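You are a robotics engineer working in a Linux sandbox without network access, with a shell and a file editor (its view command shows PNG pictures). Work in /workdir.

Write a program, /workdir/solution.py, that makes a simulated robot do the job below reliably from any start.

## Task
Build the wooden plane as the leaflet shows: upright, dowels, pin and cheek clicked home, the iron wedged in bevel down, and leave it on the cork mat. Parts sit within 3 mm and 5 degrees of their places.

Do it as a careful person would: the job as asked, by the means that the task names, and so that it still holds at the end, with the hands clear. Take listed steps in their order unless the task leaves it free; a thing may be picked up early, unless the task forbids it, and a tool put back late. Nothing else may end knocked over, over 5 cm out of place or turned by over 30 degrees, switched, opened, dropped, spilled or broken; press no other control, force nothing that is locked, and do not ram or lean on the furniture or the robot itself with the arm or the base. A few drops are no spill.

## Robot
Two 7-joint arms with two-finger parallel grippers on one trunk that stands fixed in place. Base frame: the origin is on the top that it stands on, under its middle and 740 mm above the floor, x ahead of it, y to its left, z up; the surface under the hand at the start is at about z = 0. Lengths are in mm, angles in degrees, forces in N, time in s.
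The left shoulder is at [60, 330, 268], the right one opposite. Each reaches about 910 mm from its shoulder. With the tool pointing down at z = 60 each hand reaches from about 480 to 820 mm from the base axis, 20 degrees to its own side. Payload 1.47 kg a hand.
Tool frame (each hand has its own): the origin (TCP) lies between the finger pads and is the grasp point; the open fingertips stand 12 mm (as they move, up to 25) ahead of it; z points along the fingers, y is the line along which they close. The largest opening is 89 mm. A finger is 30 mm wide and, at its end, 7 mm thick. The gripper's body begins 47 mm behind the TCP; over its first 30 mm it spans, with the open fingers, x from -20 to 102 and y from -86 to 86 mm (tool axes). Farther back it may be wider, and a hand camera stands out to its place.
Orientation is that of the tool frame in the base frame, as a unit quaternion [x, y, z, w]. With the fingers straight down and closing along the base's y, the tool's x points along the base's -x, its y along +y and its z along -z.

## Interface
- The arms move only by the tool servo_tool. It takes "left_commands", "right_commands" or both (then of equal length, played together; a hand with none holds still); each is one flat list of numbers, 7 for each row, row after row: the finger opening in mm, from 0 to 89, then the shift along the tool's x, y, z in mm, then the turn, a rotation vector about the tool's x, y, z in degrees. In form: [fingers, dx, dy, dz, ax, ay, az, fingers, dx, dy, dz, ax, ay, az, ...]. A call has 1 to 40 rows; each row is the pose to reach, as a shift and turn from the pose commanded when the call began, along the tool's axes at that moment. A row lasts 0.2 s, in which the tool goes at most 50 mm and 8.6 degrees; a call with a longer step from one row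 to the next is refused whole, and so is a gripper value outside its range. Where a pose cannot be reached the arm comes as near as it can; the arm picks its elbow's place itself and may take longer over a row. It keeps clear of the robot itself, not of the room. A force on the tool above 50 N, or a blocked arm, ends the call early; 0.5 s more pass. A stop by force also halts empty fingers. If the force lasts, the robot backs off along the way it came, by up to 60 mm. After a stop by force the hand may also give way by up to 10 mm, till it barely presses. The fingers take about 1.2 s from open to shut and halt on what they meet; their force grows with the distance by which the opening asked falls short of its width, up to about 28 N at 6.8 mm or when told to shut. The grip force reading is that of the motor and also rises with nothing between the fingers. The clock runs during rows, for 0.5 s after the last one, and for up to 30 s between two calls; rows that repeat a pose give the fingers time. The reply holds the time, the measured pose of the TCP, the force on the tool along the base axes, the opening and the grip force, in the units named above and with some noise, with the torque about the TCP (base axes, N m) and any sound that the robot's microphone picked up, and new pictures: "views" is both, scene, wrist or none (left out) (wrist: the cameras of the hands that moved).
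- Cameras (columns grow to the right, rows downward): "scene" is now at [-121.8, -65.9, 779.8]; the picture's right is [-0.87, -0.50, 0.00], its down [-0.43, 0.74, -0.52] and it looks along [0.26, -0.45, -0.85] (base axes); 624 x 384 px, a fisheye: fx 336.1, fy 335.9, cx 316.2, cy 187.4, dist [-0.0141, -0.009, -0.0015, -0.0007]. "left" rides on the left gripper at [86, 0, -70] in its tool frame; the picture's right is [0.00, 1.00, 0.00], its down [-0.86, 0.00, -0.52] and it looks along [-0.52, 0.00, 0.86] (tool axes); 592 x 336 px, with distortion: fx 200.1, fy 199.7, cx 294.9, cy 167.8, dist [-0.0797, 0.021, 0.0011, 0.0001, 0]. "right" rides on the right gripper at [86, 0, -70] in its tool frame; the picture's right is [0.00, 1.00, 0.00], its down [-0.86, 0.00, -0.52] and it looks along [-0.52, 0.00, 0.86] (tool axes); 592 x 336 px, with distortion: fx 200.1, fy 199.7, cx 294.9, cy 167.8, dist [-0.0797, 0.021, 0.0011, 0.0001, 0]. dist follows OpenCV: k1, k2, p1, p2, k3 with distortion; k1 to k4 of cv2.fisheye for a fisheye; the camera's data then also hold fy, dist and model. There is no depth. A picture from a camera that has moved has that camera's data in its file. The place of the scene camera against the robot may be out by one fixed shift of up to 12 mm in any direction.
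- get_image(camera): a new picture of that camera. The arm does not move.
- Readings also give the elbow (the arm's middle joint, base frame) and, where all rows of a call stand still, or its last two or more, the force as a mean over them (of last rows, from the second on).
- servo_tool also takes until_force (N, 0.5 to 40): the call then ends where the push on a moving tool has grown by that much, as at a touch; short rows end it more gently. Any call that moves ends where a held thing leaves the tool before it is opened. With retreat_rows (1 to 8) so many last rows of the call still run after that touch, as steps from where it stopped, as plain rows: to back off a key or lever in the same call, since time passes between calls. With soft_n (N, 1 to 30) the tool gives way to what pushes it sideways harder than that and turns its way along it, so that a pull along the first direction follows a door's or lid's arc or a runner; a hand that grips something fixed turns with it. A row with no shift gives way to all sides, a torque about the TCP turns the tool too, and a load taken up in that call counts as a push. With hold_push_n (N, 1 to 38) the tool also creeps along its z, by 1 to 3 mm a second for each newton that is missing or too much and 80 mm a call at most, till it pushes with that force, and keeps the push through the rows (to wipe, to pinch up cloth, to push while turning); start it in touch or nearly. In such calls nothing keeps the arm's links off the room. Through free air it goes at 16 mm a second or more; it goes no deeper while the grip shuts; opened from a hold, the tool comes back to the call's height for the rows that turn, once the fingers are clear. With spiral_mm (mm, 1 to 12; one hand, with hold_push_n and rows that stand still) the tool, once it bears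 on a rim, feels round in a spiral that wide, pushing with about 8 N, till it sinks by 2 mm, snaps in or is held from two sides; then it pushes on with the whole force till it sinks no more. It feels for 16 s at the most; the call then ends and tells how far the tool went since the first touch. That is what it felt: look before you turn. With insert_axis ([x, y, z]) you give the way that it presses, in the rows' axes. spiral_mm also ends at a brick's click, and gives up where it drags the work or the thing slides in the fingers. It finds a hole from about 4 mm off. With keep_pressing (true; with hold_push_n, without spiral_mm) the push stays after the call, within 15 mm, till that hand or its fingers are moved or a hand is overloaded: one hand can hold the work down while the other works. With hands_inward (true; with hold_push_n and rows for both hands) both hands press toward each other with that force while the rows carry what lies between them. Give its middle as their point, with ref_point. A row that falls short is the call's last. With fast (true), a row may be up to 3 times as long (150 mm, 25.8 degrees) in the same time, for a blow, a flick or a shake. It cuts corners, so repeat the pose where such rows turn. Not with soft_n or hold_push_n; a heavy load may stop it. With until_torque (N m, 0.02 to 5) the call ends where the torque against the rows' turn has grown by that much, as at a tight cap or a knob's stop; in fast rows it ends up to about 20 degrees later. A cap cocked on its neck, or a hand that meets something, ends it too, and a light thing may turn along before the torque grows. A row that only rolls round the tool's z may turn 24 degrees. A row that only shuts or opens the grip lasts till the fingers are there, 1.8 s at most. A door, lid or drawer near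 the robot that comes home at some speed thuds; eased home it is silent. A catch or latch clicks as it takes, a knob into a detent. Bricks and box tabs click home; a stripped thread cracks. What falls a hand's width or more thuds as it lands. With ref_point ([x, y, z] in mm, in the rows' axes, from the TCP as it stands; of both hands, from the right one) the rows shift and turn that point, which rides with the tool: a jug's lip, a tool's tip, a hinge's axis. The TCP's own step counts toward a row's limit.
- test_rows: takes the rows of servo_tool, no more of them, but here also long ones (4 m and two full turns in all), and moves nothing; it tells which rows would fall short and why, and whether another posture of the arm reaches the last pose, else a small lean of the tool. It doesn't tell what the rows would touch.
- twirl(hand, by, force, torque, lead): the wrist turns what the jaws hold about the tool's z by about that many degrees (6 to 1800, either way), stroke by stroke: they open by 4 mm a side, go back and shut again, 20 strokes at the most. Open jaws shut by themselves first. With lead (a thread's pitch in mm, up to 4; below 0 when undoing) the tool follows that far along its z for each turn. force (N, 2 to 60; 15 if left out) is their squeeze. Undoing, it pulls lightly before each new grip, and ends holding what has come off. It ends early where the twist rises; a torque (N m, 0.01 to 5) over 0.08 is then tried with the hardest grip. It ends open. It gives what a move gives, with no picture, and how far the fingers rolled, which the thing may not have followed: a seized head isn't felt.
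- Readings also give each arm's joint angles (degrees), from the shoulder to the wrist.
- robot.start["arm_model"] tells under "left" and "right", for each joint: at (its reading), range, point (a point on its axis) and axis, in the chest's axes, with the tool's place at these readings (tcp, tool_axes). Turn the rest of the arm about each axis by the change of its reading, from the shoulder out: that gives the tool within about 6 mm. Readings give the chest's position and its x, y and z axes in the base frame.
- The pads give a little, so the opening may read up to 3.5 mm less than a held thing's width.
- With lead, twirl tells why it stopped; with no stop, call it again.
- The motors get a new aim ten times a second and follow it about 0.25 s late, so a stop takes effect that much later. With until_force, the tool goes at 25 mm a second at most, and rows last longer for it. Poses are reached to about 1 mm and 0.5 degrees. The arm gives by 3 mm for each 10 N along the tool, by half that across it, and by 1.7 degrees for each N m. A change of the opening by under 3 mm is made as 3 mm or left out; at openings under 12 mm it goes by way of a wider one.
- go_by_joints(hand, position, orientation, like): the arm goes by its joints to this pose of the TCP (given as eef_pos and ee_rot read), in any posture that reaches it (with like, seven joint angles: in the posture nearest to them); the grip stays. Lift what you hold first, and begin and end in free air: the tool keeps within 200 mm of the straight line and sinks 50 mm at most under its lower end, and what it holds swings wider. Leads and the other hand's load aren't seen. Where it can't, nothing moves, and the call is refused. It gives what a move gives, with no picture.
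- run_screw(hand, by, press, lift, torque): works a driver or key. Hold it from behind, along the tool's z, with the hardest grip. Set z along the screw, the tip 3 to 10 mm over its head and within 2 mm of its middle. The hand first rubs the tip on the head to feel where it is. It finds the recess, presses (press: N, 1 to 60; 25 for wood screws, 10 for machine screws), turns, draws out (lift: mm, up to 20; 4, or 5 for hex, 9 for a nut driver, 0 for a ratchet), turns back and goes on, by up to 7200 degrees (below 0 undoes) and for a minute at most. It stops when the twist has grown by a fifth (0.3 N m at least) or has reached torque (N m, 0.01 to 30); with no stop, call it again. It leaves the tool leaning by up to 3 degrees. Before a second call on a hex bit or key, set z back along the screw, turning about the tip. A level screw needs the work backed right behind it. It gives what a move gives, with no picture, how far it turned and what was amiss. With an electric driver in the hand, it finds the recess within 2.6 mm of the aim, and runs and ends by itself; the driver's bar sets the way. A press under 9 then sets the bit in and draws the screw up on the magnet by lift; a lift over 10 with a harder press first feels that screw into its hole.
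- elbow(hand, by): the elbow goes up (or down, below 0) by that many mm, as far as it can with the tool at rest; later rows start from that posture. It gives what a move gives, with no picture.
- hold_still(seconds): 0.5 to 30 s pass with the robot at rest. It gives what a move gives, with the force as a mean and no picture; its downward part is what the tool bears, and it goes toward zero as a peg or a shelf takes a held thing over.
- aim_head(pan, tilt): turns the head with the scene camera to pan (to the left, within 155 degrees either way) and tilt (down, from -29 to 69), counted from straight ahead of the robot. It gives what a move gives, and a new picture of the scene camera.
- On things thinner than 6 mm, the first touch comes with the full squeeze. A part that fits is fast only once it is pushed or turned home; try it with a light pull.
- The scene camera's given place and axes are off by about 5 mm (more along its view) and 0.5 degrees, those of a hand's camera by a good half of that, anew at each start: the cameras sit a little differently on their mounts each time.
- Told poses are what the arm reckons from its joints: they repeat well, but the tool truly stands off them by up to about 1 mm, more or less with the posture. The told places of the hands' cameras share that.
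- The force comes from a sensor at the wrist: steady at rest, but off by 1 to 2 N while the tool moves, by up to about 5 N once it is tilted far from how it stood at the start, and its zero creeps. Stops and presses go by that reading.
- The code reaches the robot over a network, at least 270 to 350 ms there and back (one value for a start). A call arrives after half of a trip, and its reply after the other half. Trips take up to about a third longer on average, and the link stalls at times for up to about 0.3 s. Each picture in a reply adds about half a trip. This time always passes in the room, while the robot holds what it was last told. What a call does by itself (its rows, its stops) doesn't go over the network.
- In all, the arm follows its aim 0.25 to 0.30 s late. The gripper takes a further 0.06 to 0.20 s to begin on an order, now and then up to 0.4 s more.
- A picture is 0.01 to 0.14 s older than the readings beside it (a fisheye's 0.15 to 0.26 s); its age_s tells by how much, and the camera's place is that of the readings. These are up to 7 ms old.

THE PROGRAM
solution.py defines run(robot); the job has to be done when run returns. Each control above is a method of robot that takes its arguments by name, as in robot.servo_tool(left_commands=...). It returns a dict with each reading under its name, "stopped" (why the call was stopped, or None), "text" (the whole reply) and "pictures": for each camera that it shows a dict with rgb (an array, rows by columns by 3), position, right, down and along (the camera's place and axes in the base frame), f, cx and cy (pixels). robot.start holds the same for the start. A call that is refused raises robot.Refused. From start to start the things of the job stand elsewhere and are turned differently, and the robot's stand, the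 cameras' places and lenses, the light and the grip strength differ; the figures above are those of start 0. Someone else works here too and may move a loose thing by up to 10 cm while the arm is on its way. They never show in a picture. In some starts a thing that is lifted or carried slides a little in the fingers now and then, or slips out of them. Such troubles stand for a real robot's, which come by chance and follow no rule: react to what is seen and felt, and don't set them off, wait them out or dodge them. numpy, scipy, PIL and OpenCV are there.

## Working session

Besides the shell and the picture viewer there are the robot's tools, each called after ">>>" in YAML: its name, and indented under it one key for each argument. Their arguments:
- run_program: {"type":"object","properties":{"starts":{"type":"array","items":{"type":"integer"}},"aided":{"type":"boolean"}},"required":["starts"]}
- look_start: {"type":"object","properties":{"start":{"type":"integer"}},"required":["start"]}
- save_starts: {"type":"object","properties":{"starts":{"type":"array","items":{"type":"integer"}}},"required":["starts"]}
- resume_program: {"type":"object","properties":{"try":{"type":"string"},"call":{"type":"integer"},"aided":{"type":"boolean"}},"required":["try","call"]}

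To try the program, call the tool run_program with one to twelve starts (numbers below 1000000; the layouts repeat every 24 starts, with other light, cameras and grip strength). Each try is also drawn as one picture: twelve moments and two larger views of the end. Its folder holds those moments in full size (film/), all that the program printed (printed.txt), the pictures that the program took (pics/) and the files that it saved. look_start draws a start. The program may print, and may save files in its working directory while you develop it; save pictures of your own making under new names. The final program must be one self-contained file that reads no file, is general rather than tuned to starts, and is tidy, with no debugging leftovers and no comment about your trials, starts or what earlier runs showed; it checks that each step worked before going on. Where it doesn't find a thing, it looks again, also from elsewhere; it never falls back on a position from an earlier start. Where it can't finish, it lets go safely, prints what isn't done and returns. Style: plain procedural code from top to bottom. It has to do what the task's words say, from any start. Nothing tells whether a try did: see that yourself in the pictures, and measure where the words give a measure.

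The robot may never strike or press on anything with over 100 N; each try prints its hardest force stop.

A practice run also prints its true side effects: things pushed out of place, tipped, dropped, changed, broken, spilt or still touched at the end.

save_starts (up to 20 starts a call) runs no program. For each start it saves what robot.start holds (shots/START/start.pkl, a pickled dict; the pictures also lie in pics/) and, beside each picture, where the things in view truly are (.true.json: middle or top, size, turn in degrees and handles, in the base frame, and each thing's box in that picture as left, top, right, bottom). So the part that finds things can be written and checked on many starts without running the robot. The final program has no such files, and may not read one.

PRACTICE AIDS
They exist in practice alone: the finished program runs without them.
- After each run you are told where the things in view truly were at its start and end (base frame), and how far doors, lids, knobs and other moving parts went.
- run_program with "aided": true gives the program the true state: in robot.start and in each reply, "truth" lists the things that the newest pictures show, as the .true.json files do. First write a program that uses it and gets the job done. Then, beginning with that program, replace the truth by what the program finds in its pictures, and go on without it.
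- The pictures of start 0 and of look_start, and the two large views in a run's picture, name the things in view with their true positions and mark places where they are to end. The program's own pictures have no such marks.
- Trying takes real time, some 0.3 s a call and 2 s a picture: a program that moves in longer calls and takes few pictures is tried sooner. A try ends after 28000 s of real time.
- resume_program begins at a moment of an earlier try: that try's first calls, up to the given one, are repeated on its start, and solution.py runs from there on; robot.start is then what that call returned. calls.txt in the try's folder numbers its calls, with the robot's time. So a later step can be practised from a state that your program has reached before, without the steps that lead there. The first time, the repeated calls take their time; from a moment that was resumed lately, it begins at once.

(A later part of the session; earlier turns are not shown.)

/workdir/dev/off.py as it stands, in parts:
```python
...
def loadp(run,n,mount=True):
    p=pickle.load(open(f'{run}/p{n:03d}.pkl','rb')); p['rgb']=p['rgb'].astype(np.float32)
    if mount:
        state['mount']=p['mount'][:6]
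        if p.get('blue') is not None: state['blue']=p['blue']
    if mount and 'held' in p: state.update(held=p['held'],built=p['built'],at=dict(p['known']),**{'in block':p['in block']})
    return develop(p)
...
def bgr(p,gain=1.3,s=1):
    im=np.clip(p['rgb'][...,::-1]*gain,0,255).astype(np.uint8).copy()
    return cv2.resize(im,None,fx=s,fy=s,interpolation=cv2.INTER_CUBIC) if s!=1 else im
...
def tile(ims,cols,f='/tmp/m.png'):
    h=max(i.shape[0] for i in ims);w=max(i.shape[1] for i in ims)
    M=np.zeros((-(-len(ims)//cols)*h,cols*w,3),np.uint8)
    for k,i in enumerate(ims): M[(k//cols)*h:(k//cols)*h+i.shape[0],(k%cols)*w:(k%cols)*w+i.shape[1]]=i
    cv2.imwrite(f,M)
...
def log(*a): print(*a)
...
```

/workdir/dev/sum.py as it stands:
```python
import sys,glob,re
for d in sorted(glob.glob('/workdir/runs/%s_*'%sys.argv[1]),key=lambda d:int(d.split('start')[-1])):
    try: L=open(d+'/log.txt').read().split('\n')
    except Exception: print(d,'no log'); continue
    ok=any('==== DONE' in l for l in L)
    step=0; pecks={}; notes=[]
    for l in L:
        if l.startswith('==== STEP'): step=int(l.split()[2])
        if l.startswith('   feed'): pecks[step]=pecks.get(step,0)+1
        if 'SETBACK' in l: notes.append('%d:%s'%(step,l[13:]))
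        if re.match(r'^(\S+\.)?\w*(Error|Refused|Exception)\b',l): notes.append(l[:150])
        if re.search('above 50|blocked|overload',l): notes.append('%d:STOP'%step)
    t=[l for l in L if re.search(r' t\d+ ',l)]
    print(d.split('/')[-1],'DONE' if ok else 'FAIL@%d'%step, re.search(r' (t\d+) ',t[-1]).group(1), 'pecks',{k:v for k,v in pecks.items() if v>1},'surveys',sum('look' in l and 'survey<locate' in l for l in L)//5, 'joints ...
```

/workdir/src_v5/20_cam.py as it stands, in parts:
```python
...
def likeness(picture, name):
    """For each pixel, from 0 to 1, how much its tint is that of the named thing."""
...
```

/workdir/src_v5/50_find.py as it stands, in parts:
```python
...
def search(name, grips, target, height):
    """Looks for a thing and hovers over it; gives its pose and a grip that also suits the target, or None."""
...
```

>>> run_program:
  starts: [0,1,2,3,4,5,6,7,8,9,10,11]
  aided: true

```text
start 0: the program ran to its end; ended at 800 s after 378 calls; force stops 0; side effects: wp heel is still touched; picture: runs/047_start0/film.png
truly, at the start (base frame, mm): cork mat top [165.0, -330.0, 4.0], turned -90.0 degrees; cherry plane cheek middle [193.0, -329.0, 9.0], turned -100.0 degrees; heel block middle [172.0, -112.0, 20.0], turned -115.0 degrees; toe block middle [80.0, -119.0, 20.0], turned -89.0 degrees; thick plane iron middle [243.0, -558.0, 18.0], turned -104.0 degrees; plane wedge middle [175.0, -542.0, 21.0], turned -104.0 degrees; plane dowel middle [280.0, -42.0, 36.0], turned -89.0 degrees; plane dowel middle [280.0, -76.0, 36.0], turned -89.0 degrees; plane dowel middle [281.0, -144.0, 36.0], turned -89.0 degrees; plane dowel middle [281.0, -178.0, 36.0], turned -89.0 degrees; brass cross pin middle [280.0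, -110.0, 36.0], turned -89.0 degrees; walnut plane cheek middle [22.0, -527.0, 5.0], turned -72.0 degrees; dowel block middle [280.0, -110.0, 12.0], turned -89.0 degrees; ribbed rest middle [209.0, -550.0, 8.0], turned -104.0 degrees; raised panel middle [225.0, 108.0, 9.0], turned -90.0 degrees; wooden plane leaflet middle [440.0, -332.0, 133.0], turned -97.0 degrees
truly, at the end (base frame, mm): cork mat top [165.0, -330.0, 4.0], turned -90.0 degrees; cherry plane cheek middle [265.0, -333.0, 9.0], turned -90.0 degrees; heel block middle [265.0, -281.0, 83.0], turned 90.0 degrees; toe block middle [80.0, -119.0, 20.0], turned -89.0 degrees; thick plane iron middle [243.0, -558.0, 18.0], turned -104.0 degrees; plane wedge middle [175.0, -542.0, 21.0], turned -104.0 degrees; plane dowel middle [263.0, -261.0, 35.0], turned -90.0 degrees; plane dowel middle [255.0, -307.0, 35.0], turned -90.0 degrees; plane dowel middle [252.0, -387.0, 35.0], turned -90.0 degrees; plane dowel middle [268.0, -409.0, 35.0], turned -90.0 degrees; brass cross pin middle [273.0, -340.0, 35.0], turned -90.0 degrees; wooden plane leaflet middle [440.0, -332.0, 133.0], turned -97.0 degrees; dowel block middle [281.0, -110.0, 12.0], turned -89.0 degrees; ribbed rest middle [209.0, -550.0, 8.0], turned -104.0 degrees; raised panel middle [225.0, 108.0, 9.0], turned -90.0 degrees; panelled door leaflet middle [479.0, 420.0, 133.0], turned -90.0 degrees

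start 1: the program ran to its end; ended at 802 s after 390 calls; force stops 0; side effects: none; picture: runs/047_start1/film.png
truly, at the start (base frame, mm): cork mat top [165.0, -330.0, 4.0], turned -90.0 degrees; cherry plane cheek middle [222.0, -339.0, 9.0], turned -90.0 degrees; heel block middle [200.0, -125.0, 20.0], turned -85.0 degrees; toe block middle [5.0, -156.0, 20.0], turned -73.0 degrees; thick plane iron middle [313.0, -581.0, 18.0], turned -104.0 degrees; plane wedge middle [245.0, -564.0, 21.0], turned -104.0 degrees; plane dowel middle [273.0, -31.0, 36.0], turned -86.0 degrees; plane dowel middle [276.0, -65.0, 36.0], turned -86.0 degrees; plane dowel middle [281.0, -133.0, 36.0], turned -86.0 degrees; plane dowel middle [283.0, -167.0, 36.0], turned -86.0 degrees; brass cross pin middle [278.0, -99.0, 36.0], turned -86.0 degrees; walnut plane cheek middle [113.0, -615.0, 5.0], turned -87.0 degrees; wooden plane leaflet middle [455.0, -259.0, 133.0], turned -100.0 degrees; dowel block middle [278.0, -99.0, 12.0], turned -86.0 degrees; ribbed rest middle [279.0, -573.0, 8.0], turned -104.0 degrees; raised panel middle [225.0, 108.0, 9.0], turned -90.0 degrees
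truly, at the end (base frame, mm): cork mat top [165.0, -330.0, 4.0], turned -90.0 degrees; cherry plane cheek middle [266.0, -333.0, 9.0], turned -91.0 degrees; heel block middle [267.0, -296.0, 33.0], turned -91.0 degrees; toe block middle [5.0, -156.0, 20.0], turned -73.0 degrees; thick plane iron middle [313.0, -581.0, 18.0], turned -104.0 degrees; plane wedge middle [245.0, -564.0, 21.0], turned -104.0 degrees; plane dowel middle [266.0, -261.0, 35.0], turned -91.0 degrees; plane dowel middle [257.0, -307.0, 35.0], turned -91.0 degrees; plane dowel middle [253.0, -387.0, 35.0], turned -91.0 degrees; plane dowel middle [268.0, -409.0, 35.0], turned -91.0 degrees; brass cross pin middle [275.0, -340.0, 35.0], turned -92.0 degrees; walnut plane cheek middle [113.0, -615.0, 5.0], turned -87.0 degrees; ribbed rest middle [279.0, -573.0, 8.0], turned -104.0 degrees; panelled door leaflet middle [479.0, 420.0, 133.0], turned -90.0 degrees; raised panel middle [225.0, 200.0, 9.0], turned -90.0 degrees; raised panel middle [225.0, 108.0, 9.0], turned -90.0 degrees

start 2: the program ran to its end; ended at 692 s after 352 calls; force stops 0; side effects: none; picture: runs/047_start2/film.png
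truly, at the start (base frame, mm): cork mat top [165.0, -330.0, 4.0], turned -90.0 degrees; cherry plane cheek middle [210.0, -329.0, 9.0], turned -94.0 degrees; heel block middle [191.0, -115.0, 20.0], turned -82.0 degrees; toe block middle [53.0, -147.0, 20.0], turned -92.0 degrees; thick plane iron middle [255.0, -586.0, 18.0], turned -90.0 degrees; plane wedge middle [185.0, -586.0, 21.0], turned -90.0 degrees; plane dowel middle [288.0, -26.0, 36.0], turned -97.0 degrees; plane dowel middle [284.0, -59.0, 36.0], turned -97.0 degrees; plane dowel middle [275.0, -127.0, 36.0], turned -97.0 degrees; plane dowel middle [270.0, -160.0, 36.0], turned -97.0 degrees; brass cross pin middle [279.0, -93.0, 36.0], turned -97.0 degrees; walnut plane cheek middle [73.0, -600.0, 5.0], turned -80.0 degrees; ribbed rest middle [220.0, -586.0, 8.0], turned -90.0 degrees; dowel block middle [279.0, -93.0, 12.0], turned -97.0 degrees; wooden plane leaflet middle [508.0, -321.0, 133.0], turned -94.0 degrees; raised panel middle [225.0, 108.0, 9.0], turned -90.0 degrees
truly, at the end (base frame, mm): cork mat top [165.0, -330.0, 4.0], turned -90.0 degrees; cherry plane cheek middle [266.0, -329.0, 9.0], turned -89.0 degrees; heel block middle [186.0, -184.0, 29.0], turned -86.0 degrees; toe block middle [53.0, -147.0, 20.0], turned -92.0 degrees; thick plane iron middle [255.0, -586.0, 18.0], turned -90.0 degrees; plane wedge middle [185.0, -586.0, 21.0], turned -90.0 degrees; plane dowel middle [264.0, -257.0, 35.0], turned -90.0 degrees; plane dowel middle [256.0, -303.0, 35.0], turned -89.0 degrees; plane dowel middle [255.0, -383.0, 35.0], turned -89.0 degrees; plane dowel middle [271.0, -405.0, 35.0], turned 91.0 degrees; brass cross pin middle [275.0, -336.0, 35.0], turned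 -90.0 degrees; walnut plane cheek middle [73.0, -600.0, 5.0], turned -80.0 degrees; dowel block middle [279.0, -93.0, 12.0], turned -97.0 degrees; turned door knob middle [65.0, 86.0, 32.0], turned -90.0 degrees; raised panel middle [225.0, 108.0, 9.0], turned -90.0 degrees; wooden plane leaflet middle [508.0, -321.0, 133.0], turned -94.0 degrees

start 3: the program ran to its end; ended at 182 s after 83 calls; force stops 0; side effects: none; picture: runs/047_start3/film.png
truly, at the start (base frame, mm): cork mat top [165.0, -330.0, 4.0], turned -90.0 degrees; cherry plane cheek middle [184.0, -338.0, 9.0], turned -82.0 degrees; heel block middle [149.0, -89.0, 20.0], turned -97.0 degrees; toe block middle [37.0, -136.0, 20.0], turned -85.0 degrees; thick plane iron middle [263.0, -568.0, 18.0], turned -116.0 degrees; plane wedge middle [200.0, -537.0, 21.0], turned -116.0 degrees; plane dowel middle [330.0, -11.0, 36.0], turned -104.0 degrees; plane dowel middle [322.0, -44.0, 36.0], turned -104.0 degrees; plane dowel middle [305.0, -110.0, 36.0], turned -104.0 degrees; plane dowel middle [297.0, -143.0, 36.0], turned -104.0 degrees; brass cross pin middle [313.0, -77.0, 36.0], turned -104.0 degrees; walnut plane cheek middle [62.0, -617.0, 5.0], turned -71.0 degrees; dowel block middle [313.0, -77.0, 12.0], turned -104.0 degrees; ribbed rest middle [232.0, -552.0, 8.0], turned -116.0 degrees; raised panel middle [225.0, 108.0, 9.0], turned -90.0 degrees; raised panel middle [225.0, 200.0, 9.0], turned -90.0 degrees
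truly, at the end (base frame, mm): cork mat top [165.0, -330.0, 4.0], turned -90.0 degrees; cherry plane cheek middle [260.0, -331.0, 9.0], turned -90.0 degrees; heel block middle [149.0, -89.0, 20.0], turned -97.0 degrees; toe block middle [37.0, -136.0, 20.0], turned -85.0 degrees; thick plane iron middle [263.0, -568.0, 18.0], turned -116.0 degrees; plane wedge middle [200.0, -537.0, 21.0], turned -116.0 degrees; plane dowel middle [330.0, -11.0, 36.0], turned -104.0 degrees; plane dowel middle [322.0, -44.0, 36.0], turned -104.0 degrees; plane dowel middle [380.0, -451.0, 4.0], turned 163.0 degrees; walnut plane cheek middle [62.0, -617.0, 5.0], turned -71.0 degrees; ribbed rest middle [232.0, -552.0, 8.0], turned -116.0 degrees; wooden plane leaflet middle [499.0, -374.0, 133.0], turned -94.0 degrees; dowel block middle [313.0, -77.0, 12.0], turned -104.0 degrees; panelled door leaflet middle [479.0, 420.0, 133.0], turned -90.0 degrees; raised panel middle [225.0, 200.0, 9.0], turned -90.0 degrees; raised panel middle [225.0, 108.0, 9.0], turned -90.0 degrees

start 4: the program ran to its end; ended at 874 s after 446 calls; force stops 0; side effects: none; picture: runs/047_start4/film.png
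truly, at the start (base frame, mm): cork mat top [165.0, -330.0, 4.0], turned -90.0 degrees; cherry plane cheek middle [223.0, -336.0, 9.0], turned -91.0 degrees; heel block middle [142.0, -94.0, 20.0], turned -83.0 degrees; toe block middle [56.0, -136.0, 20.0], turned -64.0 degrees; thick plane iron middle [246.0, -566.0, 18.0], turned -72.0 degrees; plane dowel middle [329.0, -144.0, 36.0], turned -67.0 degrees; plane dowel middle [342.0, -175.0, 36.0], turned -67.0 degrees; brass cross pin middle [316.0, -112.0, 36.0], turned -67.0 degrees; walnut plane cheek middle [0.0, -573.0, 5.0], turned -94.0 degrees; wooden plane leaflet middle [454.0, -451.0, 133.0], turned -77.0 degrees; dowel block middle [316.0, -112.0, 12.0], turned -67.0 degrees; ribbed rest middle [213.0, -577.0, 8.0], turned -72.0 degrees; raised panel middle [225.0, 108.0, 9.0], turned -90.0 degrees
truly, at the end (base frame, mm): cork mat top [165.0, -330.0, 4.0], turned -90.0 degrees; cherry plane cheek middle [267.0, -334.0, 9.0], turned -91.0 degrees; heel block middle [268.0, -297.0, 33.0], turned -92.0 degrees; toe block middle [266.0, -395.0, 33.0], turned -92.0 degrees; thick plane iron middle [246.0, -566.0, 18.0], turned -72.0 degrees; plane wedge middle [179.0, -581.0, 21.0], turned -69.0 degrees; plane dowel middle [267.0, -262.0, 35.0], turned -91.0 degrees; plane dowel middle [258.0, -308.0, 35.0], turned -91.0 degrees; plane dowel middle [254.0, -388.0, 35.0], turned -91.0 degrees; plane dowel middle [269.0, -410.0, 35.0], turned -92.0 degrees; brass cross pin middle [276.0, -341.0, 35.0], turned -92.0 degrees; walnut plane cheek middle [181.0, -560.0, 35.0], turned -93.0 degrees; ribbed rest middle [213.0, -577.0, 8.0], turned -72.0 degrees; wooden plane leaflet middle [454.0, -451.0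, 133.0], turned -77.0 degrees; panelled door leaflet middle [479.0, 420.0, 133.0], turned -90.0 degrees; raised panel middle [225.0, 200.0, 9.0], turned -90.0 degrees

start 5: the program ran to its end; ended at 894 s after 421 calls; force stops 0; side effects: none; picture: runs/047_start5/film.png
truly, at the start (base frame, mm): cork mat top [165.0, -330.0, 4.0], turned -90.0 degrees; cherry plane cheek middle [186.0, -332.0, 9.0], turned -89.0 degrees; heel block middle [151.0, -114.0, 20.0], turned -91.0 degrees; toe block middle [45.0, -136.0, 20.0], turned -76.0 degrees; thick plane iron middle [239.0, -528.0, 18.0], turned -76.0 degrees; plane wedge middle [171.0, -545.0, 21.0], turned -76.0 degrees; plane dowel middle [220.0, 19.0, 36.0], turned -83.0 degrees; plane dowel middle [224.0, -14.0, 36.0], turned -83.0 degrees; plane dowel middle [232.0, -82.0, 36.0], turned -83.0 degrees; plane dowel middle [236.0, -116.0, 36.0], turned -83.0 degrees; brass cross pin middle [228.0, -48.0, 36.0], turned -83.0 degrees; walnut plane cheek middle [35.0, -552.0, 5.0], turned -66.0 degrees; ribbed rest middle [205.0, -537.0, 8.0], turned -76.0 degrees; dowel block middle [228.0, -48.0, 12.0], turned -83.0 degrees; raised panel middle [225.0, 108.0, 9.0], turned -90.0 degrees; raised panel middle [225.0, 200.0, 9.0], turned -90.0 degrees
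truly, at the end (base frame, mm): cork mat top [165.0, -330.0, 4.0], turned -90.0 degrees; cherry plane cheek middle [261.0, -329.0, 9.0], turned -92.0 degrees; heel block middle [262.0, -291.0, 33.0], turned -92.0 degrees; toe block middle [259.0, -390.0, 33.0], turned -91.0 degrees; thick plane iron middle [239.0, -528.0, 18.0], turned -76.0 degrees; plane wedge middle [171.0, -545.0, 21.0], turned -76.0 degrees; plane dowel middle [261.0, -257.0, 35.0], turned -91.0 degrees; plane dowel middle [252.0, -302.0, 35.0], turned -92.0 degrees; plane dowel middle [247.0, -382.0, 35.0], turned -92.0 degrees; plane dowel middle [263.0, -405.0, 35.0], turned -92.0 degrees; brass cross pin middle [269.0, -336.0, 35.0], turned -92.0 degrees; walnut plane cheek middle [35.0, -552.0, 5.0], turned -66.0 degrees; dowel block middle [228.0, -48.0, 12.0], turned -83.0 degrees; turned door knob middle [65.0, 86.0, 32.0], turned -90.0 degrees; raised panel middle [225.0, 108.0, 9.0], turned -90.0 degrees; peg block middle [65.0, 145.0, 13.0], turned -90.0 degrees

start 6: the program ran to its end; ended at 885 s after 451 calls; force stops 0; side effects: none; picture: runs/047_start6/film.png
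truly, at the start (base frame, mm): cork mat top [165.0, -330.0, 4.0], turned -90.0 degrees; cherry plane cheek middle [208.0, -334.0, 9.0], turned -92.0 degrees; heel block middle [161.0, -96.0, 20.0], turned -88.0 degrees; toe block middle [14.0, -115.0, 20.0], turned -85.0 degrees; thick plane iron middle [263.0, -583.0, 18.0], turned -99.0 degrees; plane wedge middle [194.0, -572.0, 21.0], turned -99.0 degrees; walnut plane cheek middle [33.0, -604.0, 5.0], turned -91.0 degrees; wooden plane leaflet middle [438.0, -376.0, 133.0], turned -96.0 degrees; dowel block middle [246.0, -102.0, 12.0], turned -77.0 degrees; raised panel middle [225.0, 108.0, 9.0], turned -90.0 degrees; ribbed rest middle [229.0, -578.0, 8.0], turned -99.0 degrees; raised panel middle [225.0, 200.0, 9.0], turned -90.0 degrees
truly, at the end (base frame, mm): cork mat top [165.0, -330.0, 4.0], turned -90.0 degrees; cherry plane cheek middle [262.0, -334.0, 9.0], turned -91.0 degrees; heel block middle [263.0, -297.0, 33.0], turned -91.0 degrees; toe block middle [261.0, -395.0, 33.0], turned -91.0 degrees; thick plane iron middle [263.0, -583.0, 18.0], turned -99.0 degrees; plane wedge middle [194.0, -572.0, 21.0], turned -99.0 degrees; plane dowel middle [262.0, -262.0, 35.0], turned -91.0 degrees; plane dowel middle [253.0, -308.0, 35.0], turned -114.0 degrees; plane dowel middle [249.0, -388.0, 35.0], turned -91.0 degrees; plane dowel middle [265.0, -410.0, 35.0], turned -91.0 degrees; brass cross pin middle [271.0, -341.0, 35.0], turned -91.0 degrees; walnut plane cheek middle [262.0, -334.0, 59.0], turned -91.0 degrees; wooden plane leaflet middle [438.0, -376.0, 133.0], turned -96.0 degrees; dowel block middle [247.0, -102.0, 12.0], turned -77.0 degrees; ribbed rest middle [229.0, -578.0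, 8.0], turned -99.0 degrees; panelled door leaflet middle [479.0, 420.0, 133.0], turned -90.0 degrees

start 7: the program ran to its end; ended at 499 s after 269 calls; force stops 0; side effects: wp heel is still touched; picture: runs/047_start7/film.png
truly, at the start (base frame, mm): cork mat top [165.0, -330.0, 4.0], turned -90.0 degrees; cherry plane cheek middle [224.0, -335.0, 9.0], turned -79.0 degrees; heel block middle [175.0, -120.0, 20.0], turned -105.0 degrees; toe block middle [63.0, -88.0, 20.0], turned -94.0 degrees; thick plane iron middle [277.0, -597.0, 18.0], turned -109.0 degrees; plane wedge middle [211.0, -575.0, 21.0], turned -109.0 degrees; plane dowel middle [271.0, -43.0, 36.0], turned -92.0 degrees; plane dowel middle [270.0, -77.0, 36.0], turned -92.0 degrees; plane dowel middle [268.0, -145.0, 36.0], turned -92.0 degrees; plane dowel middle [267.0, -179.0, 36.0], turned -92.0 degrees; brass cross pin middle [269.0, -111.0, 36.0], turned -92.0 degrees; walnut plane cheek middle [54.0, -595.0, 5.0], turned -99.0 degrees; dowel block middle [269.0, -111.0, 12.0], turned -92.0 degrees; wooden plane leaflet middle [451.0, -280.0, 133.0], turned -83.0 degrees; ribbed rest middle [244.0, -586.0, 8.0], turned -109.0 degrees; raised panel middle [225.0, 108.0, 9.0], turned -90.0 degrees
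truly, at the end (base frame, mm): cork mat top [165.0, -330.0, 4.0], turned -90.0 degrees; cherry plane cheek middle [266.0, -330.0, 9.0], turned -90.0 degrees; heel block middle [331.0, -296.0, 20.0], turned -70.0 degrees; toe block middle [63.0, -88.0, 20.0], turned -94.0 degrees; thick plane iron middle [277.0, -597.0, 18.0], turned -109.0 degrees; plane wedge middle [211.0, -575.0, 21.0], turned -109.0 degrees; plane dowel middle [264.0, -258.0, 35.0], turned -90.0 degrees; plane dowel middle [256.0, -304.0, 35.0], turned -90.0 degrees; plane dowel middle [254.0, -384.0, 35.0], turned -91.0 degrees; plane dowel middle [270.0, -406.0, 35.0], turned 90.0 degrees; brass cross pin middle [274.0, -337.0, 35.0], turned -90.0 degrees; wooden plane leaflet middle [463.0, -276.0, 133.0], turned -82.0 degrees; dowel block middle [270.0, -112.0, 12.0], turned -91.0 degrees; ribbed rest middle [244.0, -586.0, 8.0], turned -109.0 degrees; raised panel middle [225.0, 108.0, 9.0], turned -90.0 degrees; panelled door leaflet middle [479.0, 420.0, 133.0], turned -90.0 degrees

start 8: the program ran to its end; ended at 268 s after 117 calls; force stops 0; side effects: none; picture: runs/047_start8/film.png
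truly, at the start (base frame, mm): cork mat top [165.0, -330.0, 4.0], turned -90.0 degrees; cherry plane cheek middle [193.0, -333.0, 9.0], turned -82.0 degrees; heel block middle [184.0, -85.0, 20.0], turned -95.0 degrees; toe block middle [108.0, -130.0, 20.0], turned -85.0 degrees; thick plane iron middle [286.0, -522.0, 18.0], turned -90.0 degrees; plane wedge middle [216.0, -522.0, 21.0], turned -90.0 degrees; plane dowel middle [283.0, -51.0, 36.0], turned -97.0 degrees; plane dowel middle [279.0, -85.0, 36.0], turned -97.0 degrees; plane dowel middle [271.0, -152.0, 36.0], turned -97.0 degrees; plane dowel middle [267.0, -186.0, 36.0], turned -97.0 degrees; brass cross pin middle [275.0, -118.0, 36.0], turned -97.0 degrees; walnut plane cheek middle [98.0, -580.0, 5.0], turned -83.0 degrees; wooden plane leaflet middle [496.0, -277.0, 133.0], turned -86.0 degrees; dowel block middle [275.0, -118.0, 12.0], turned -97.0 degrees; ribbed rest middle [251.0, -522.0, 8.0], turned -90.0 degrees; raised panel middle [225.0, 108.0, 9.0], turned -90.0 degrees
truly, at the end (base frame, mm): cork mat top [165.0, -330.0, 4.0], turned -90.0 degrees; cherry plane cheek middle [261.0, -331.0, 9.0], turned -90.0 degrees; heel block middle [184.0, -85.0, 20.0], turned -95.0 degrees; toe block middle [108.0, -130.0, 20.0], turned -85.0 degrees; thick plane iron middle [286.0, -522.0, 18.0], turned -90.0 degrees; plane wedge middle [216.0, -522.0, 21.0], turned -90.0 degrees; plane dowel middle [279.0, -85.0, 36.0], turned -97.0 degrees; plane dowel middle [271.0, -152.0, 36.0], turned -97.0 degrees; plane dowel middle [327.0, -322.0, 4.0], turned -88.0 degrees; brass cross pin middle [275.0, -118.0, 36.0], turned -97.0 degrees; walnut plane cheek middle [98.0, -580.0, 5.0],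 turned -83.0 degrees; wooden plane leaflet middle [496.0, -277.0, 133.0], turned -86.0 degrees; dowel block middle [275.0, -118.0, 12.0], turned -97.0 degrees; ribbed rest middle [251.0, -522.0, 8.0], turned -90.0 degrees; panelled door leaflet middle [479.0, 420.0, 133.0], turned -90.0 degrees; raised panel middle [225.0, 200.0, 9.0], turned -90.0 degrees

start 9: the program ran to its end; ended at 1205 s after 569 calls; force stops 0; side effects: none; picture: runs/047_start9/film.png
truly, at the start (base frame, mm): cork mat top [165.0, -330.0, 4.0], turned -90.0 degrees; cherry plane cheek middle [168.0, -338.0, 9.0], turned -98.0 degrees; heel block middle [171.0, -124.0, 20.0], turned -88.0 degrees; toe block middle [45.0, -143.0, 20.0], turned -98.0 degrees; thick plane iron middle [234.0, -553.0, 18.0], turned -94.0 degrees; plane wedge middle [164.0, -548.0, 21.0], turned -94.0 degrees; plane dowel middle [303.0, -40.0, 36.0], turned -105.0 degrees; plane dowel middle [294.0, -73.0, 36.0], turned -105.0 degrees; plane dowel middle [277.0, -139.0, 36.0], turned -105.0 degrees; plane dowel middle [268.0, -172.0, 36.0], turned -105.0 degrees; brass cross pin middle [285.0, -106.0, 36.0], turned -105.0 degrees; walnut plane cheek middle [24.0, -581.0, 5.0], turned -75.0 degrees; dowel block middle [285.0, -106.0, 12.0], turned -105.0 degrees; ribbed rest middle [199.0, -550.0, 8.0], turned -94.0 degrees; wooden plane leaflet middle [464.0, -370.0, 133.0], turned -96.0 degrees; raised panel middle [225.0, 108.0, 9.0], turned -90.0 degrees
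truly, at the end (base frame, mm): cork mat top [165.0, -330.0, 4.0], turned -90.0 degrees; cherry plane cheek middle [273.0, -326.0, 9.0], turned -91.0 degrees; heel block middle [273.0, -288.0, 33.0], turned -90.0 degrees; toe block middle [105.0, -199.0, 23.0], turned 70.0 degrees; thick plane iron middle [234.0, -553.0, 18.0], turned -94.0 degrees; plane dowel middle [272.0, -254.0, 35.0], turned -91.0 degrees; plane dowel middle [263.0, -300.0, 35.0], turned -91.0 degrees; plane dowel middle [260.0, -380.0, 35.0], turned -92.0 degrees; plane dowel middle [275.0, -402.0, 35.0], turned 172.0 degrees; brass cross pin middle [281.0, -333.0, 35.0], turned -91.0 degrees; walnut plane cheek middle [24.0, -581.0, 5.0], turned -75.0 degrees; ribbed rest middle [199.0, -550.0, 8.0], turned -94.0 degrees; wooden plane leaflet middle [464.0, -370.0, 133.0], turned -96.0 degrees; panelled door leaflet middle [479.0, 420.0, 133.0], turned -90.0 degrees; raised panel middle [225.0, 200.0, 9.0], turned -90.0 degrees; raised panel middle [225.0, 108.0, 9.0], turned -90.0 degrees

start 10: the program ran to its end; ended at 1118 s after 516 calls; force stops 0; side effects: none; picture: runs/047_start10/film.png
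truly, at the start (base frame, mm): cork mat top [165.0, -330.0, 4.0], turned -90.0 degrees; cherry plane cheek middle [182.0, -325.0, 9.0], turned -104.0 degrees; heel block middle [180.0, -80.0, 20.0], turned -77.0 degrees; toe block middle [28.0, -119.0, 20.0], turned -86.0 degrees; thick plane iron middle [331.0, -570.0, 18.0], turned -104.0 degrees; plane wedge middle [263.0, -554.0, 21.0], turned -104.0 degrees; plane dowel middle [282.0, -40.0, 36.0], turned -88.0 degrees; plane dowel middle [283.0, -74.0, 36.0], turned -88.0 degrees; plane dowel middle [286.0, -142.0, 36.0], turned -88.0 degrees; plane dowel middle [287.0, -176.0, 36.0], turned -88.0 degrees; brass cross pin middle [285.0, -108.0, 36.0], turned -88.0 degrees; walnut plane cheek middle [8.0, -569.0, 5.0], turned -78.0 degrees; wooden plane leaflet middle [465.0, -246.0, 133.0], turned -98.0 degrees; ribbed rest middle [297.0, -562.0, 8.0], turned -104.0 degrees; dowel block middle [285.0, -108.0, 12.0], turned -88.0 degrees; raised panel middle [225.0, 108.0, 9.0], turned -90.0 degrees
truly, at the end (base frame, mm): cork mat top [165.0, -330.0, 4.0], turned -90.0 degrees; cherry plane cheek middle [262.0, -332.0, 9.0], turned -89.0 degrees; heel block middle [262.0, -295.0, 33.0], turned -89.0 degrees; toe block middle [130.0, -156.0, 20.0], turned 35.0 degrees; thick plane iron middle [331.0, -570.0, 18.0], turned -104.0 degrees; plane wedge middle [263.0, -554.0, 21.0], turned -104.0 degrees; plane dowel middle [259.0, -260.0, 35.0], turned -89.0 degrees; plane dowel middle [251.0, -307.0, 35.0], turned -89.0 degrees; plane dowel middle [251.0, -387.0, 35.0], turned 150.0 degrees; plane dowel middle [267.0, -408.0, 35.0], turned -112.0 degrees; brass cross pin middle [271.0, -339.0, 35.0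], turned -89.0 degrees; walnut plane cheek middle [8.0, -569.0, 5.0], turned -78.0 degrees; ribbed rest middle [297.0, -562.0, 8.0], turned -104.0 degrees; wooden plane leaflet middle [465.0, -246.0, 133.0], turned -98.0 degrees; panelled door leaflet middle [479.0, 420.0, 133.0], turned -90.0 degrees; raised panel middle [225.0, 200.0, 9.0], turned -90.0 degrees

start 11: the program ran to its end; ended at 974 s after 465 calls; force stops 0; side effects: none; picture: runs/047_start11/film.png
truly, at the start (base frame, mm): cork mat top [165.0, -330.0, 4.0], turned -90.0 degrees; cherry plane cheek middle [186.0, -331.0, 9.0], turned -88.0 degrees; heel block middle [166.0, -93.0, 20.0], turned -108.0 degrees; toe block middle [74.0, -80.0, 20.0], turned -77.0 degrees; thick plane iron middle [261.0, -550.0, 18.0], turned -87.0 degrees; plane wedge middle [191.0, -554.0, 21.0], turned -87.0 degrees; plane dowel middle [305.0, -45.0, 36.0], turned -94.0 degrees; plane dowel middle [303.0, -79.0, 36.0], turned -94.0 degrees; plane dowel middle [298.0, -147.0, 36.0], turned -94.0 degrees; plane dowel middle [296.0, -181.0, 36.0], turned -94.0 degrees; brass cross pin middle [301.0, -113.0, 36.0], turned -94.0 degrees; walnut plane cheek middle [57.0, -589.0, 5.0], turned -71.0 degrees; dowel block middle [301.0, -113.0, 12.0], turned -94.0 degrees; ribbed rest middle [226.0, -552.0, 8.0], turned -87.0 degrees; wooden plane leaflet middle [475.0, -302.0, 133.0], turned -98.0 degrees; raised panel middle [225.0, 108.0, 9.0], turned -90.0 degrees
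truly, at the end (base frame, mm): cherry plane cheek middle [274.0, -335.0, 9.0], turned -90.0 degrees; toe block middle [74.0, -80.0, 20.0], turned -77.0 degrees; thick plane iron middle [261.0, -550.0, 18.0], turned -87.0 degrees; plane wedge middle [191.0, -554.0, 21.0], turned -87.0 degrees; plane dowel middle [261.0, -389.0, 35.0], turned -91.0 degrees; plane dowel middle [277.0, -411.0, 35.0], turned -91.0 degrees; walnut plane cheek middle [57.0, -589.0, 5.0], turned -71.0 degrees; ribbed rest middle [226.0, -552.0, 8.0], turned -87.0 degrees; panelled door leaflet middle [479.0, 420.0, 133.0], turned -90.0 degrees; raised panel middle [225.0, 200.0, 9.0], turned -90.0 degrees; raised panel middle [225.0, 108.0, 9.0], turned -90.0 degrees
```

```bash
cd /workdir; python dev/sum.py 047 | cut -c1-600; for s in 0 1 2 3 4 5 6 7 8 9 10 11; do echo "## $s"; grep -A6 "DROP" runs/047_start$s/log.txt | grep "DROP\|ALL" | python -c "
import sys,re
for l in sys.stdin:
    if 'DROP' in l: print(l.strip())
    else: print('     ',' | '.join(x.strip() for x in l[7:].split('|') if not re.search('plane dowel.*tilt 0|pin.*tilt 0|dowel block|cherry',x)))
"; done
```

```text
047_start0 FAIL@7 t799 pecks {7: 2} surveys 0 joints 0 ['7:the part slipped out of the fingers', '7:the heel was not found within reach', '7:it did not come down on its seat']
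047_start1 FAIL@7 t800 pecks {} surveys 0 joints 0 ['7:the part slipped out of the fingers', '7:the heel was not found within reach', '7:the heel was not found within reach']
047_start2 FAIL@7 t690 pecks {4: 2, 5: 2} surveys 0 joints 0 ['7:the part slipped out of the fingers', '7:the heel was not found within reach', '7:the heel was not found within reach']
047_start3 FAIL@2 t180 pecks {} surveys 0 joints 0 ['2:the part slipped out of the fingers', '2:there is no room for the fingers at the fallen rod', '2:there is no room for the fingers at the fallen rod']
047_start4 FAIL@9 t872 pecks {} surveys 0 joints 0 ['8:the fingers met something on their way down', '8:the part slipped out of the fingers', '9:the part slipped out of the fingers', '9:the walnut was not found within reach', '9:the walnut was not found within reach']
047_start5 FAIL@8 t892 pecks {} surveys 0 joints 0 ['8:the part slipped out of the fingers', '8:the toe was not found within reach', '8:the toe was not found within reach']
047_start6 FAIL@9 t883 pecks {} surveys 0 joints 2 ['8:the part slipped out of the fingers', '9:the part slipped out of the fingers', '9:the walnut was not found within reach', '9:the walnut was not found within reach']
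047_start7 FAIL@7 t498 pecks {3: 4, 4: 6, 5: 2} surveys 0 joints 0 ['7:the part slipped out of the fingers', '7:the fingers did not close on the part', '7:the fingers did not close on the part']
047_start8 FAIL@2 t267 pecks {} surveys 0 joints 4 ['2:the part slipped out of the fingers', '2:there is no room for the fingers at the fallen rod', '2:there is no room for the fingers at the fallen rod']
047_start9 FAIL@8 t1203 pecks {2: 4, 3: 4, 5: 5, 6: 2, 7: 5} surveys 0 joints 0 ['2:the part slipped out of the fingers', '7:the fingers did not close on the part', '7:the part slipped out of the fingers', '8:the part slipped out of the fingers', '8:the toe was not found within reach', '8:the toe was not found within reach']
047_start10 FAIL@8 t1116 pecks {} surveys 0 joints 3 ['3:the part slipped out of the fingers', '8:the part slipped out of the fingers', '8:the toe was not found within reach', '8:the toe was not found within reach']
047_start11 FAIL@7 t972 pecks {3: 2} surveys 0 joints 5 ['7:the part slipped out of the fingers', '7:the heel was not found within reach', '7:the heel was not found within reach']
## 0
INJECTED DROP [ 255.9 -211.9  126. ]
      heel block [144.0, -212.0, 25.0] yaw -110 tilt 175 z [-1.0, 50.0]
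## 1
INJECTED DROP [ 265.1 -273.7  126.1]
      heel block [267.0, -296.0, 33.0] yaw -91 tilt 0 z [13.0, 53.0]
## 2
INJECTED DROP [ 240.5 -164.9  125.8]
      heel block [186.0, -184.0, 29.0] yaw -86 tilt 90 z [0.0, 58.0]
## 3
DROPPED [ 263.5 -407.5  136.4]
      plane dowel [305.0, -429.0, 6.0] yaw -58 tilt 87 z [0.0, 11.0]
## 4
INJECTED DROP [ 188.7 -164.1  124.3]
      toe block [111.0, -146.0, 20.0] yaw -22 tilt 0 z [0.0, 40.0]
INJECTED DROP [ 202.4 -547.   102.9]
      thick plane iron [246.0, -566.0, 18.0] yaw -72 tilt 0 z [16.0, 20.0] | plane wedge [179.0, -581.0, 21.0] yaw -69 tilt 5 z [8.0, 35.0] | walnut plane cheek [181.0, -560.0, 35.0] yaw -93 tilt 11 z [12.0, 58.0]
## 5
INJECTED DROP [ 257.5 -386.4  111.4]
      heel block [262.0, -291.0, 33.0] yaw -92 tilt 0 z [13.0, 53.0] | toe block [259.0, -390.0, 33.0] yaw -91 tilt 0 z [13.0, 53.0]
## 6
INJECTED DROP [ 117.  -116.5  202.1]
      toe block [116.0, -94.0, 20.0] yaw 157 tilt 0 z [0.0, 40.0]
INJECTED DROP [ 262.4 -317.2   94.3]
      heel block [263.0, -297.0, 33.0] yaw -91 tilt 0 z [13.0, 53.0] | toe block [261.0, -395.0, 33.0] yaw -91 tilt 0 z [13.0, 53.0] | walnut plane cheek [262.0, -334.0, 59.0] yaw -91 tilt 0 z [54.0, 63.0]
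## 7
INJECTED DROP [ 266.7 -269.6  124.6]
      heel block [327.0, -302.0, 20.0] yaw -85 tilt 180 z [0.0, 40.0]
## 8
DROPPED [ 289.2 -342.7  138. ]
      plane dowel [327.0, -322.0, 4.0] yaw -88 tilt 90 z [0.0, 8.0]
## 9
DROPPED [ 324.4 -242.5  139.4]
      
INJECTED DROP [239.3 -95.2 123.9]
      heel block [189.0, -93.0, 20.0] yaw -85 tilt 0 z [0.0, 40.0]
INJECTED DROP [ 121.3 -121.5  153.4]
      toe block [105.0, -199.0, 23.0] yaw 70 tilt 93 z [-20.0, 67.0]
## 10
DROPPED [ 297.1 -290.   138.9]
      plane dowel [312.0, -300.0, 4.0] yaw -173 tilt 90 z [-1.0, 9.0]
INJECTED DROP [ 222.5 -147.9  213.1]
      toe block [130.0, -156.0, 20.0] yaw 35 tilt 90 z [-22.0, 62.0]
## 11
INJECTED DROP [ 266.  -246.8  126.1]
      heel block [263.0, -240.0, 67.0] yaw -82 tilt 58 z [2.0, 131.0]
```

```bash
cd /workdir/runs; for s in 3 8 9 10; do echo "## $s"; grep -B7 -A1 -m1 "DROPPED" 047_start$s/log.txt | cut -c1-260; done; echo; grep -A45 -m1 "DROPPED" 047_start8/log.txt | cut -c1-260 | tail -36
```

```text
## 3
   found block [313.18 -77.27   0.  ] -103.89 ERR [ 0.18 -0.27] 0.1
48 move<grasp<grasp  t108 [296.8, -143.4, 117.5] F [-0.2, 0.0, 0.3] w 24.4 q 71 -41 -47 167 -32 36 -21  
49 feel<grasp<grasp {'until_force': 8} t114 [296.8, -142.9, 62.7] F [0.0, 0.1, 0.2] w 24.4 q 77 -26 -57 170 -32 18 -24  
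50 set_fingers<grasp<grasp  t116 [296.7, -143.0, 62.6] F [0.0, 0.2, 0.2] w 7.9 q 77 -26 -57 170 -32 18 -24  
51 move<fit_rod  t119 [296.8, -143.2, 140.5] F [0.0, 0.1, 0.0] w 7.9 q 71 -45 -44 165 -30 42 -21  
   costs [0.]
53 travel<hover_over<search  t122 [263.5, -407.5, 136.4] F [-0.2, 0.0, -0.3] w 0.0 q 28 -76 -61 163 -44 81 -78 stopped in row 13 : the held thing left the tool; the commanded pose is now the measured one 
   DROPPED [ 263.5 -407.5  136.4]
==== SETBACK the part slipped out of the fingers
## 8
48 move<grasp<grasp  t107 [266.7, -185.5, 117.8] F [0.1, -0.2, 0.3] w 35.6 q 17 -27 25 159 1 56 135  
49 feel<grasp<grasp {'until_force': 8} t112 [267.2, -185.2, 63.4] F [-0.1, 0.4, -0.1] w 23.6 q 14 -17 29 162 -2 43 140  
50 set_fingers<grasp<grasp  t114 [267.3, -185.1, 63.4] F [-0.2, 0.3, 0.1] w 8.0 q 14 -17 29 162 -2 43 140  
51 move<fit_rod  t116 [267.1, -185.0, 141.2] F [0.0, 0.1, -0.5] w 8.0 q 19 -30 23 157 1 61 134  
   costs [0.]
52 test right hand would fall short: row 1 (row 1: the arm would meet the robot's body; short by 36.0 mm and 27.0 degrees; another posture of the arm reaches the last pose)
53 travel<hover_over<search  t122 [289.2, -342.7, 138.0] F [0.3, 0.1, -0.6] w 0.0 q 28 -52 -33 167 -29 63 -11 stopped in row 23 : the held thing left the tool; the commanded pose is now the measured one 
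   DROPPED [ 289.2 -342.7  138. ]
==== SETBACK the part slipped out of the fingers
## 9
50 move<grasp<grasp  t120 [269.3, -171.4, 118.4] F [-0.4, 0.4, 0.0] w 24.5 q 4 -26 39 155 9 58 138  
51 feel<grasp<grasp {'until_force': 8} t125 [269.3, -171.1, 63.0] F [-0.7, -0.1, 0.0] w 24.5 q 0 -16 45 159 4 45 144  
52 set_fingers<grasp<grasp  t127 [269.4, -171.1, 63.0] F [-0.7, 0.3, 0.3] w 8.1 q 0 -16 45 159 4 45 144  
53 move<fit_rod  t130 [269.2, -170.5, 141.5] F [0.0, 0.6, -0.2] w 8.1 q 4 -29 38 153 9 63 137  
   costs [0.]
54 test right hand would fall short: row 1 (row 1: the arm would meet the robot's body; short by 45.0 mm and 30.0 degrees; another posture of the arm reaches the last pose)
55 travel<hover_over<search  t134 [324.4, -242.5, 139.4] F [-0.2, -0.2, 0.1] w 0.0 q 12 -38 15 167 -5 44 70 stopped in row 16 : the held thing left the tool; the commanded pose is now the measured one 
   DROPPED [ 324.4 -242.5  139.4]
==== SETBACK the part slipped out of the fingers
## 10
   found block [ 284.44 -107.38    0.  ] -87.41 ERR [-0.56  0.62] 0.6
72 move<grasp<grasp  t160 [285.8, -141.4, 118.0] F [-0.1, 0.0, 0.1] w 23.8 q 82 -49 -59 165 -41 44 -30  
73 feel<grasp<grasp {'until_force': 8} t166 [285.9, -141.2, 63.4] F [0.1, 0.1, 0.2] w 23.8 q 88 -37 -72 167 -47 28 -30  
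74 set_fingers<grasp<grasp  t168 [286.0, -141.2, 63.4] F [0.2, -0.1, 0.1] w 7.9 q 88 -37 -72 167 -47 28 -30  
75 move<fit_rod  t170 [285.6, -141.5, 140.9] F [0.1, 0.2, -0.2] w 7.9 q 81 -53 -54 163 -38 50 -30  
   costs [0.]
77 travel<hover_over<search  t173 [297.1, -290.0, 138.9] F [-0.7, 0.0, -0.5] w 0.0 q 53 -72 -59 165 -44 70 -54 stopped in row 7 : the held thing left the tool; the commanded pose is now the measured one 
   DROPPED [ 297.1 -290.   138.9]
==== SETBACK the part slipped out of the fingers

   look 16 search<locate
   spot body [ 235.49 -330.39    4.  ] -89.83 share 0.92
   hole misses [-0.12  0.29  0.02  0.04 -0.18  0.04 -0.34  0.1  -0.28  0.24]
   found body [ 235.31 -330.29    4.  ] -89.83 ERR [0.31 0.79] 0.2
62 travel<views_round<find_rod  t139 [289.0, -342.8, 110.2] F [-0.4, 0.0, -0.2] w 88.8 q 8 -45 -4 174 -17 49 88  
   look 17 views_round<find_rod
64 travel<views_round<find_rod  t144 [288.9, -342.9, 110.4] F [-0.6, -0.2, -0.1] w 88.8 q 14 -58 -27 179 -31 49 20  
   look 18 views_round<find_rod
66 travel<views_round<find_rod  t150 [289.5, -342.3, 109.6] F [-0.3, 0.0, -0.6] w 88.8 q 29 -60 -51 172 -40 57 -47  
   look 19 views_round<find_rod
      rod [ 327.44 -322.26    5.04] [-1.   -0.05  0.01] 0.93
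   costs [3.94 4.21]
69 travel<hover_over<stand_rod  t160 [326.0, -326.5, 112.7] F [-0.5, -0.1, -0.5] w 88.8 q 4 -35 -7 169 0 41 135  
70 travel<hover_over<stand_rod  t163 [313.9, -324.1, 113.2] F [-0.7, 0.3, -0.1] w 88.8 q -9 -52 16 181 25 36 150  
71 travel<hover_over<stand_rod  t164 [313.8, -323.9, 113.1] F [-0.4, 0.1, 0.0] w 88.8 q -12 -53 20 181 31 38 148  
72 take_posture<travel<hover_over  t170 [310.8, -323.0, 113.4] F [-1.0, 0.2, -0.3] w 88.8 q 49 -101 -68 179 -82 88 -135  
73 take_posture<travel<hover_over  t172 [309.3, -323.4, 113.1] F [-1.0, 0.4, -0.2] w 88.8 q 47 -100 -67 180 -81 86 -136  
74 test right hand would fall short: row 1 (row 1: joint 4 at its end (1 is at the shoulder); short by 64.0 mm and 0.0 degrees; another posture of the arm reaches the last pose)
76 travel<hover_over<stand_rod  t181 [331.6, -323.0, 112.0] F [-0.2, -0.1, -0.7] w 88.8 q 43 -45 -50 165 -38 51 143  
77 travel<hover_over<stand_rod  t184 [312.2, -323.1, 111.1] F [-1.1, 0.1, -0.5] w 88.8 q 0 -49 2 180 4 36 175  
78 test right hand would fall short: row 1 (row 1: the arm would meet the robot's body; short by 57.0 mm and 0.0 degrees; another posture of the arm reaches the last pose)
79 go_by_joints REFUSED it found no way there; nothing moved
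80 take_posture<travel<hover_over  t186 [312.2, -323.0, 111.1] F [-0.9, 0.0, -0.4] w 88.8 q 0 -49 2 180 4 36 175  
81 test right hand would fall short: row 1 (row 1: the arm would meet the robot's body; short by 57.0 mm and 0.0 degrees; another posture of the arm reaches the last pose)
==== SETBACK there is no room for the fingers at the fallen rod
   look 20 run<<module>
   ALL cherry plane cheek [261.0, -331.0, 9.0] yaw -90 tilt 0 z [4.0, 13.0] | plane dowel [327.0, -322.0, 4.0] yaw -88 tilt 90 z [0.0, 8.0]
== dump set02_1 after call 82
83 release<clear_hand  t188 [312.2, -323.0, 111.2] F [-0.9, 0.1, -0.6] w 88.8 q 0 -49 3 180 4 36 175  
84 set_fingers<release<clear_hand  t190 [312.2, -323.0, 111.2] F [-0.8, 0.1, -0.6] w 88.8 q 0 -49 3 180 4 36 175  
85 release<clear_hand  t191 [311.4, -323.6, 149.6] F [-0.7, 0.0, -0.6] w 88.8 q -6 -57 10 176 12 48 169  
   costs [0.]
86 test right hand would fall short: row 1 (row 1: the arm would meet the robot's body; short by 58.0 mm and 43.0 degrees; another posture of the arm reaches the last pose)
87 travel<hover_over<search  t200 [274.8, -394.7, 138.8] F [-0.3, 0.0, -0.4] w 88.8 q 19 -72 -49 171 -42 69 -35  
88 travel<hover_over<search  t203 [264.9, -406.1, 136.9] F [-0.2, 0.3, -0.7] w 88.8 q 29 -76 -61 163 -44 81 -77  
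   look 21 search<locate
```

```bash
cd /workdir; cat > /tmp/v.py <<'E'
exec(open('/workdir/dev/off.py').read())
import re
ims=[]
for s,name,k in ((0,'heel',0),(2,'heel',0),(7,'heel',0),(11,'heel',0),(9,'toe',-1),(10,'toe',-1),(4,'walnut',-1)):
    L=open(f'runs/047_start{s}/log.txt').read()
    n=int(re.findall(r'INJECTED DROP[^\n]*\n(?:[^\n]*\n){0,3}?   look (\d+)',L)[k])
    p=loadp(f'runs/047_start{s}',n+ (2 if s in(0,2,9,10,11) else 0)); print(s,n,p['tag'])
    a=bgr(p); l=(likeness(p,name)*255).astype(np.uint8); ims+= [a,np.dstack([l,l,l])]
tile([cv2.resize(i,None,fx=.75,fy=.75,interpolation=cv2.INTER_AREA) for i in ims],4)
E
python /tmp/v.py
```

```text
0 32 survey<search
2 32 survey<search
7 32 run<<module>
11 32 survey<search
9 58 survey<search
10 45 survey<search
4 52 run<<module>
```

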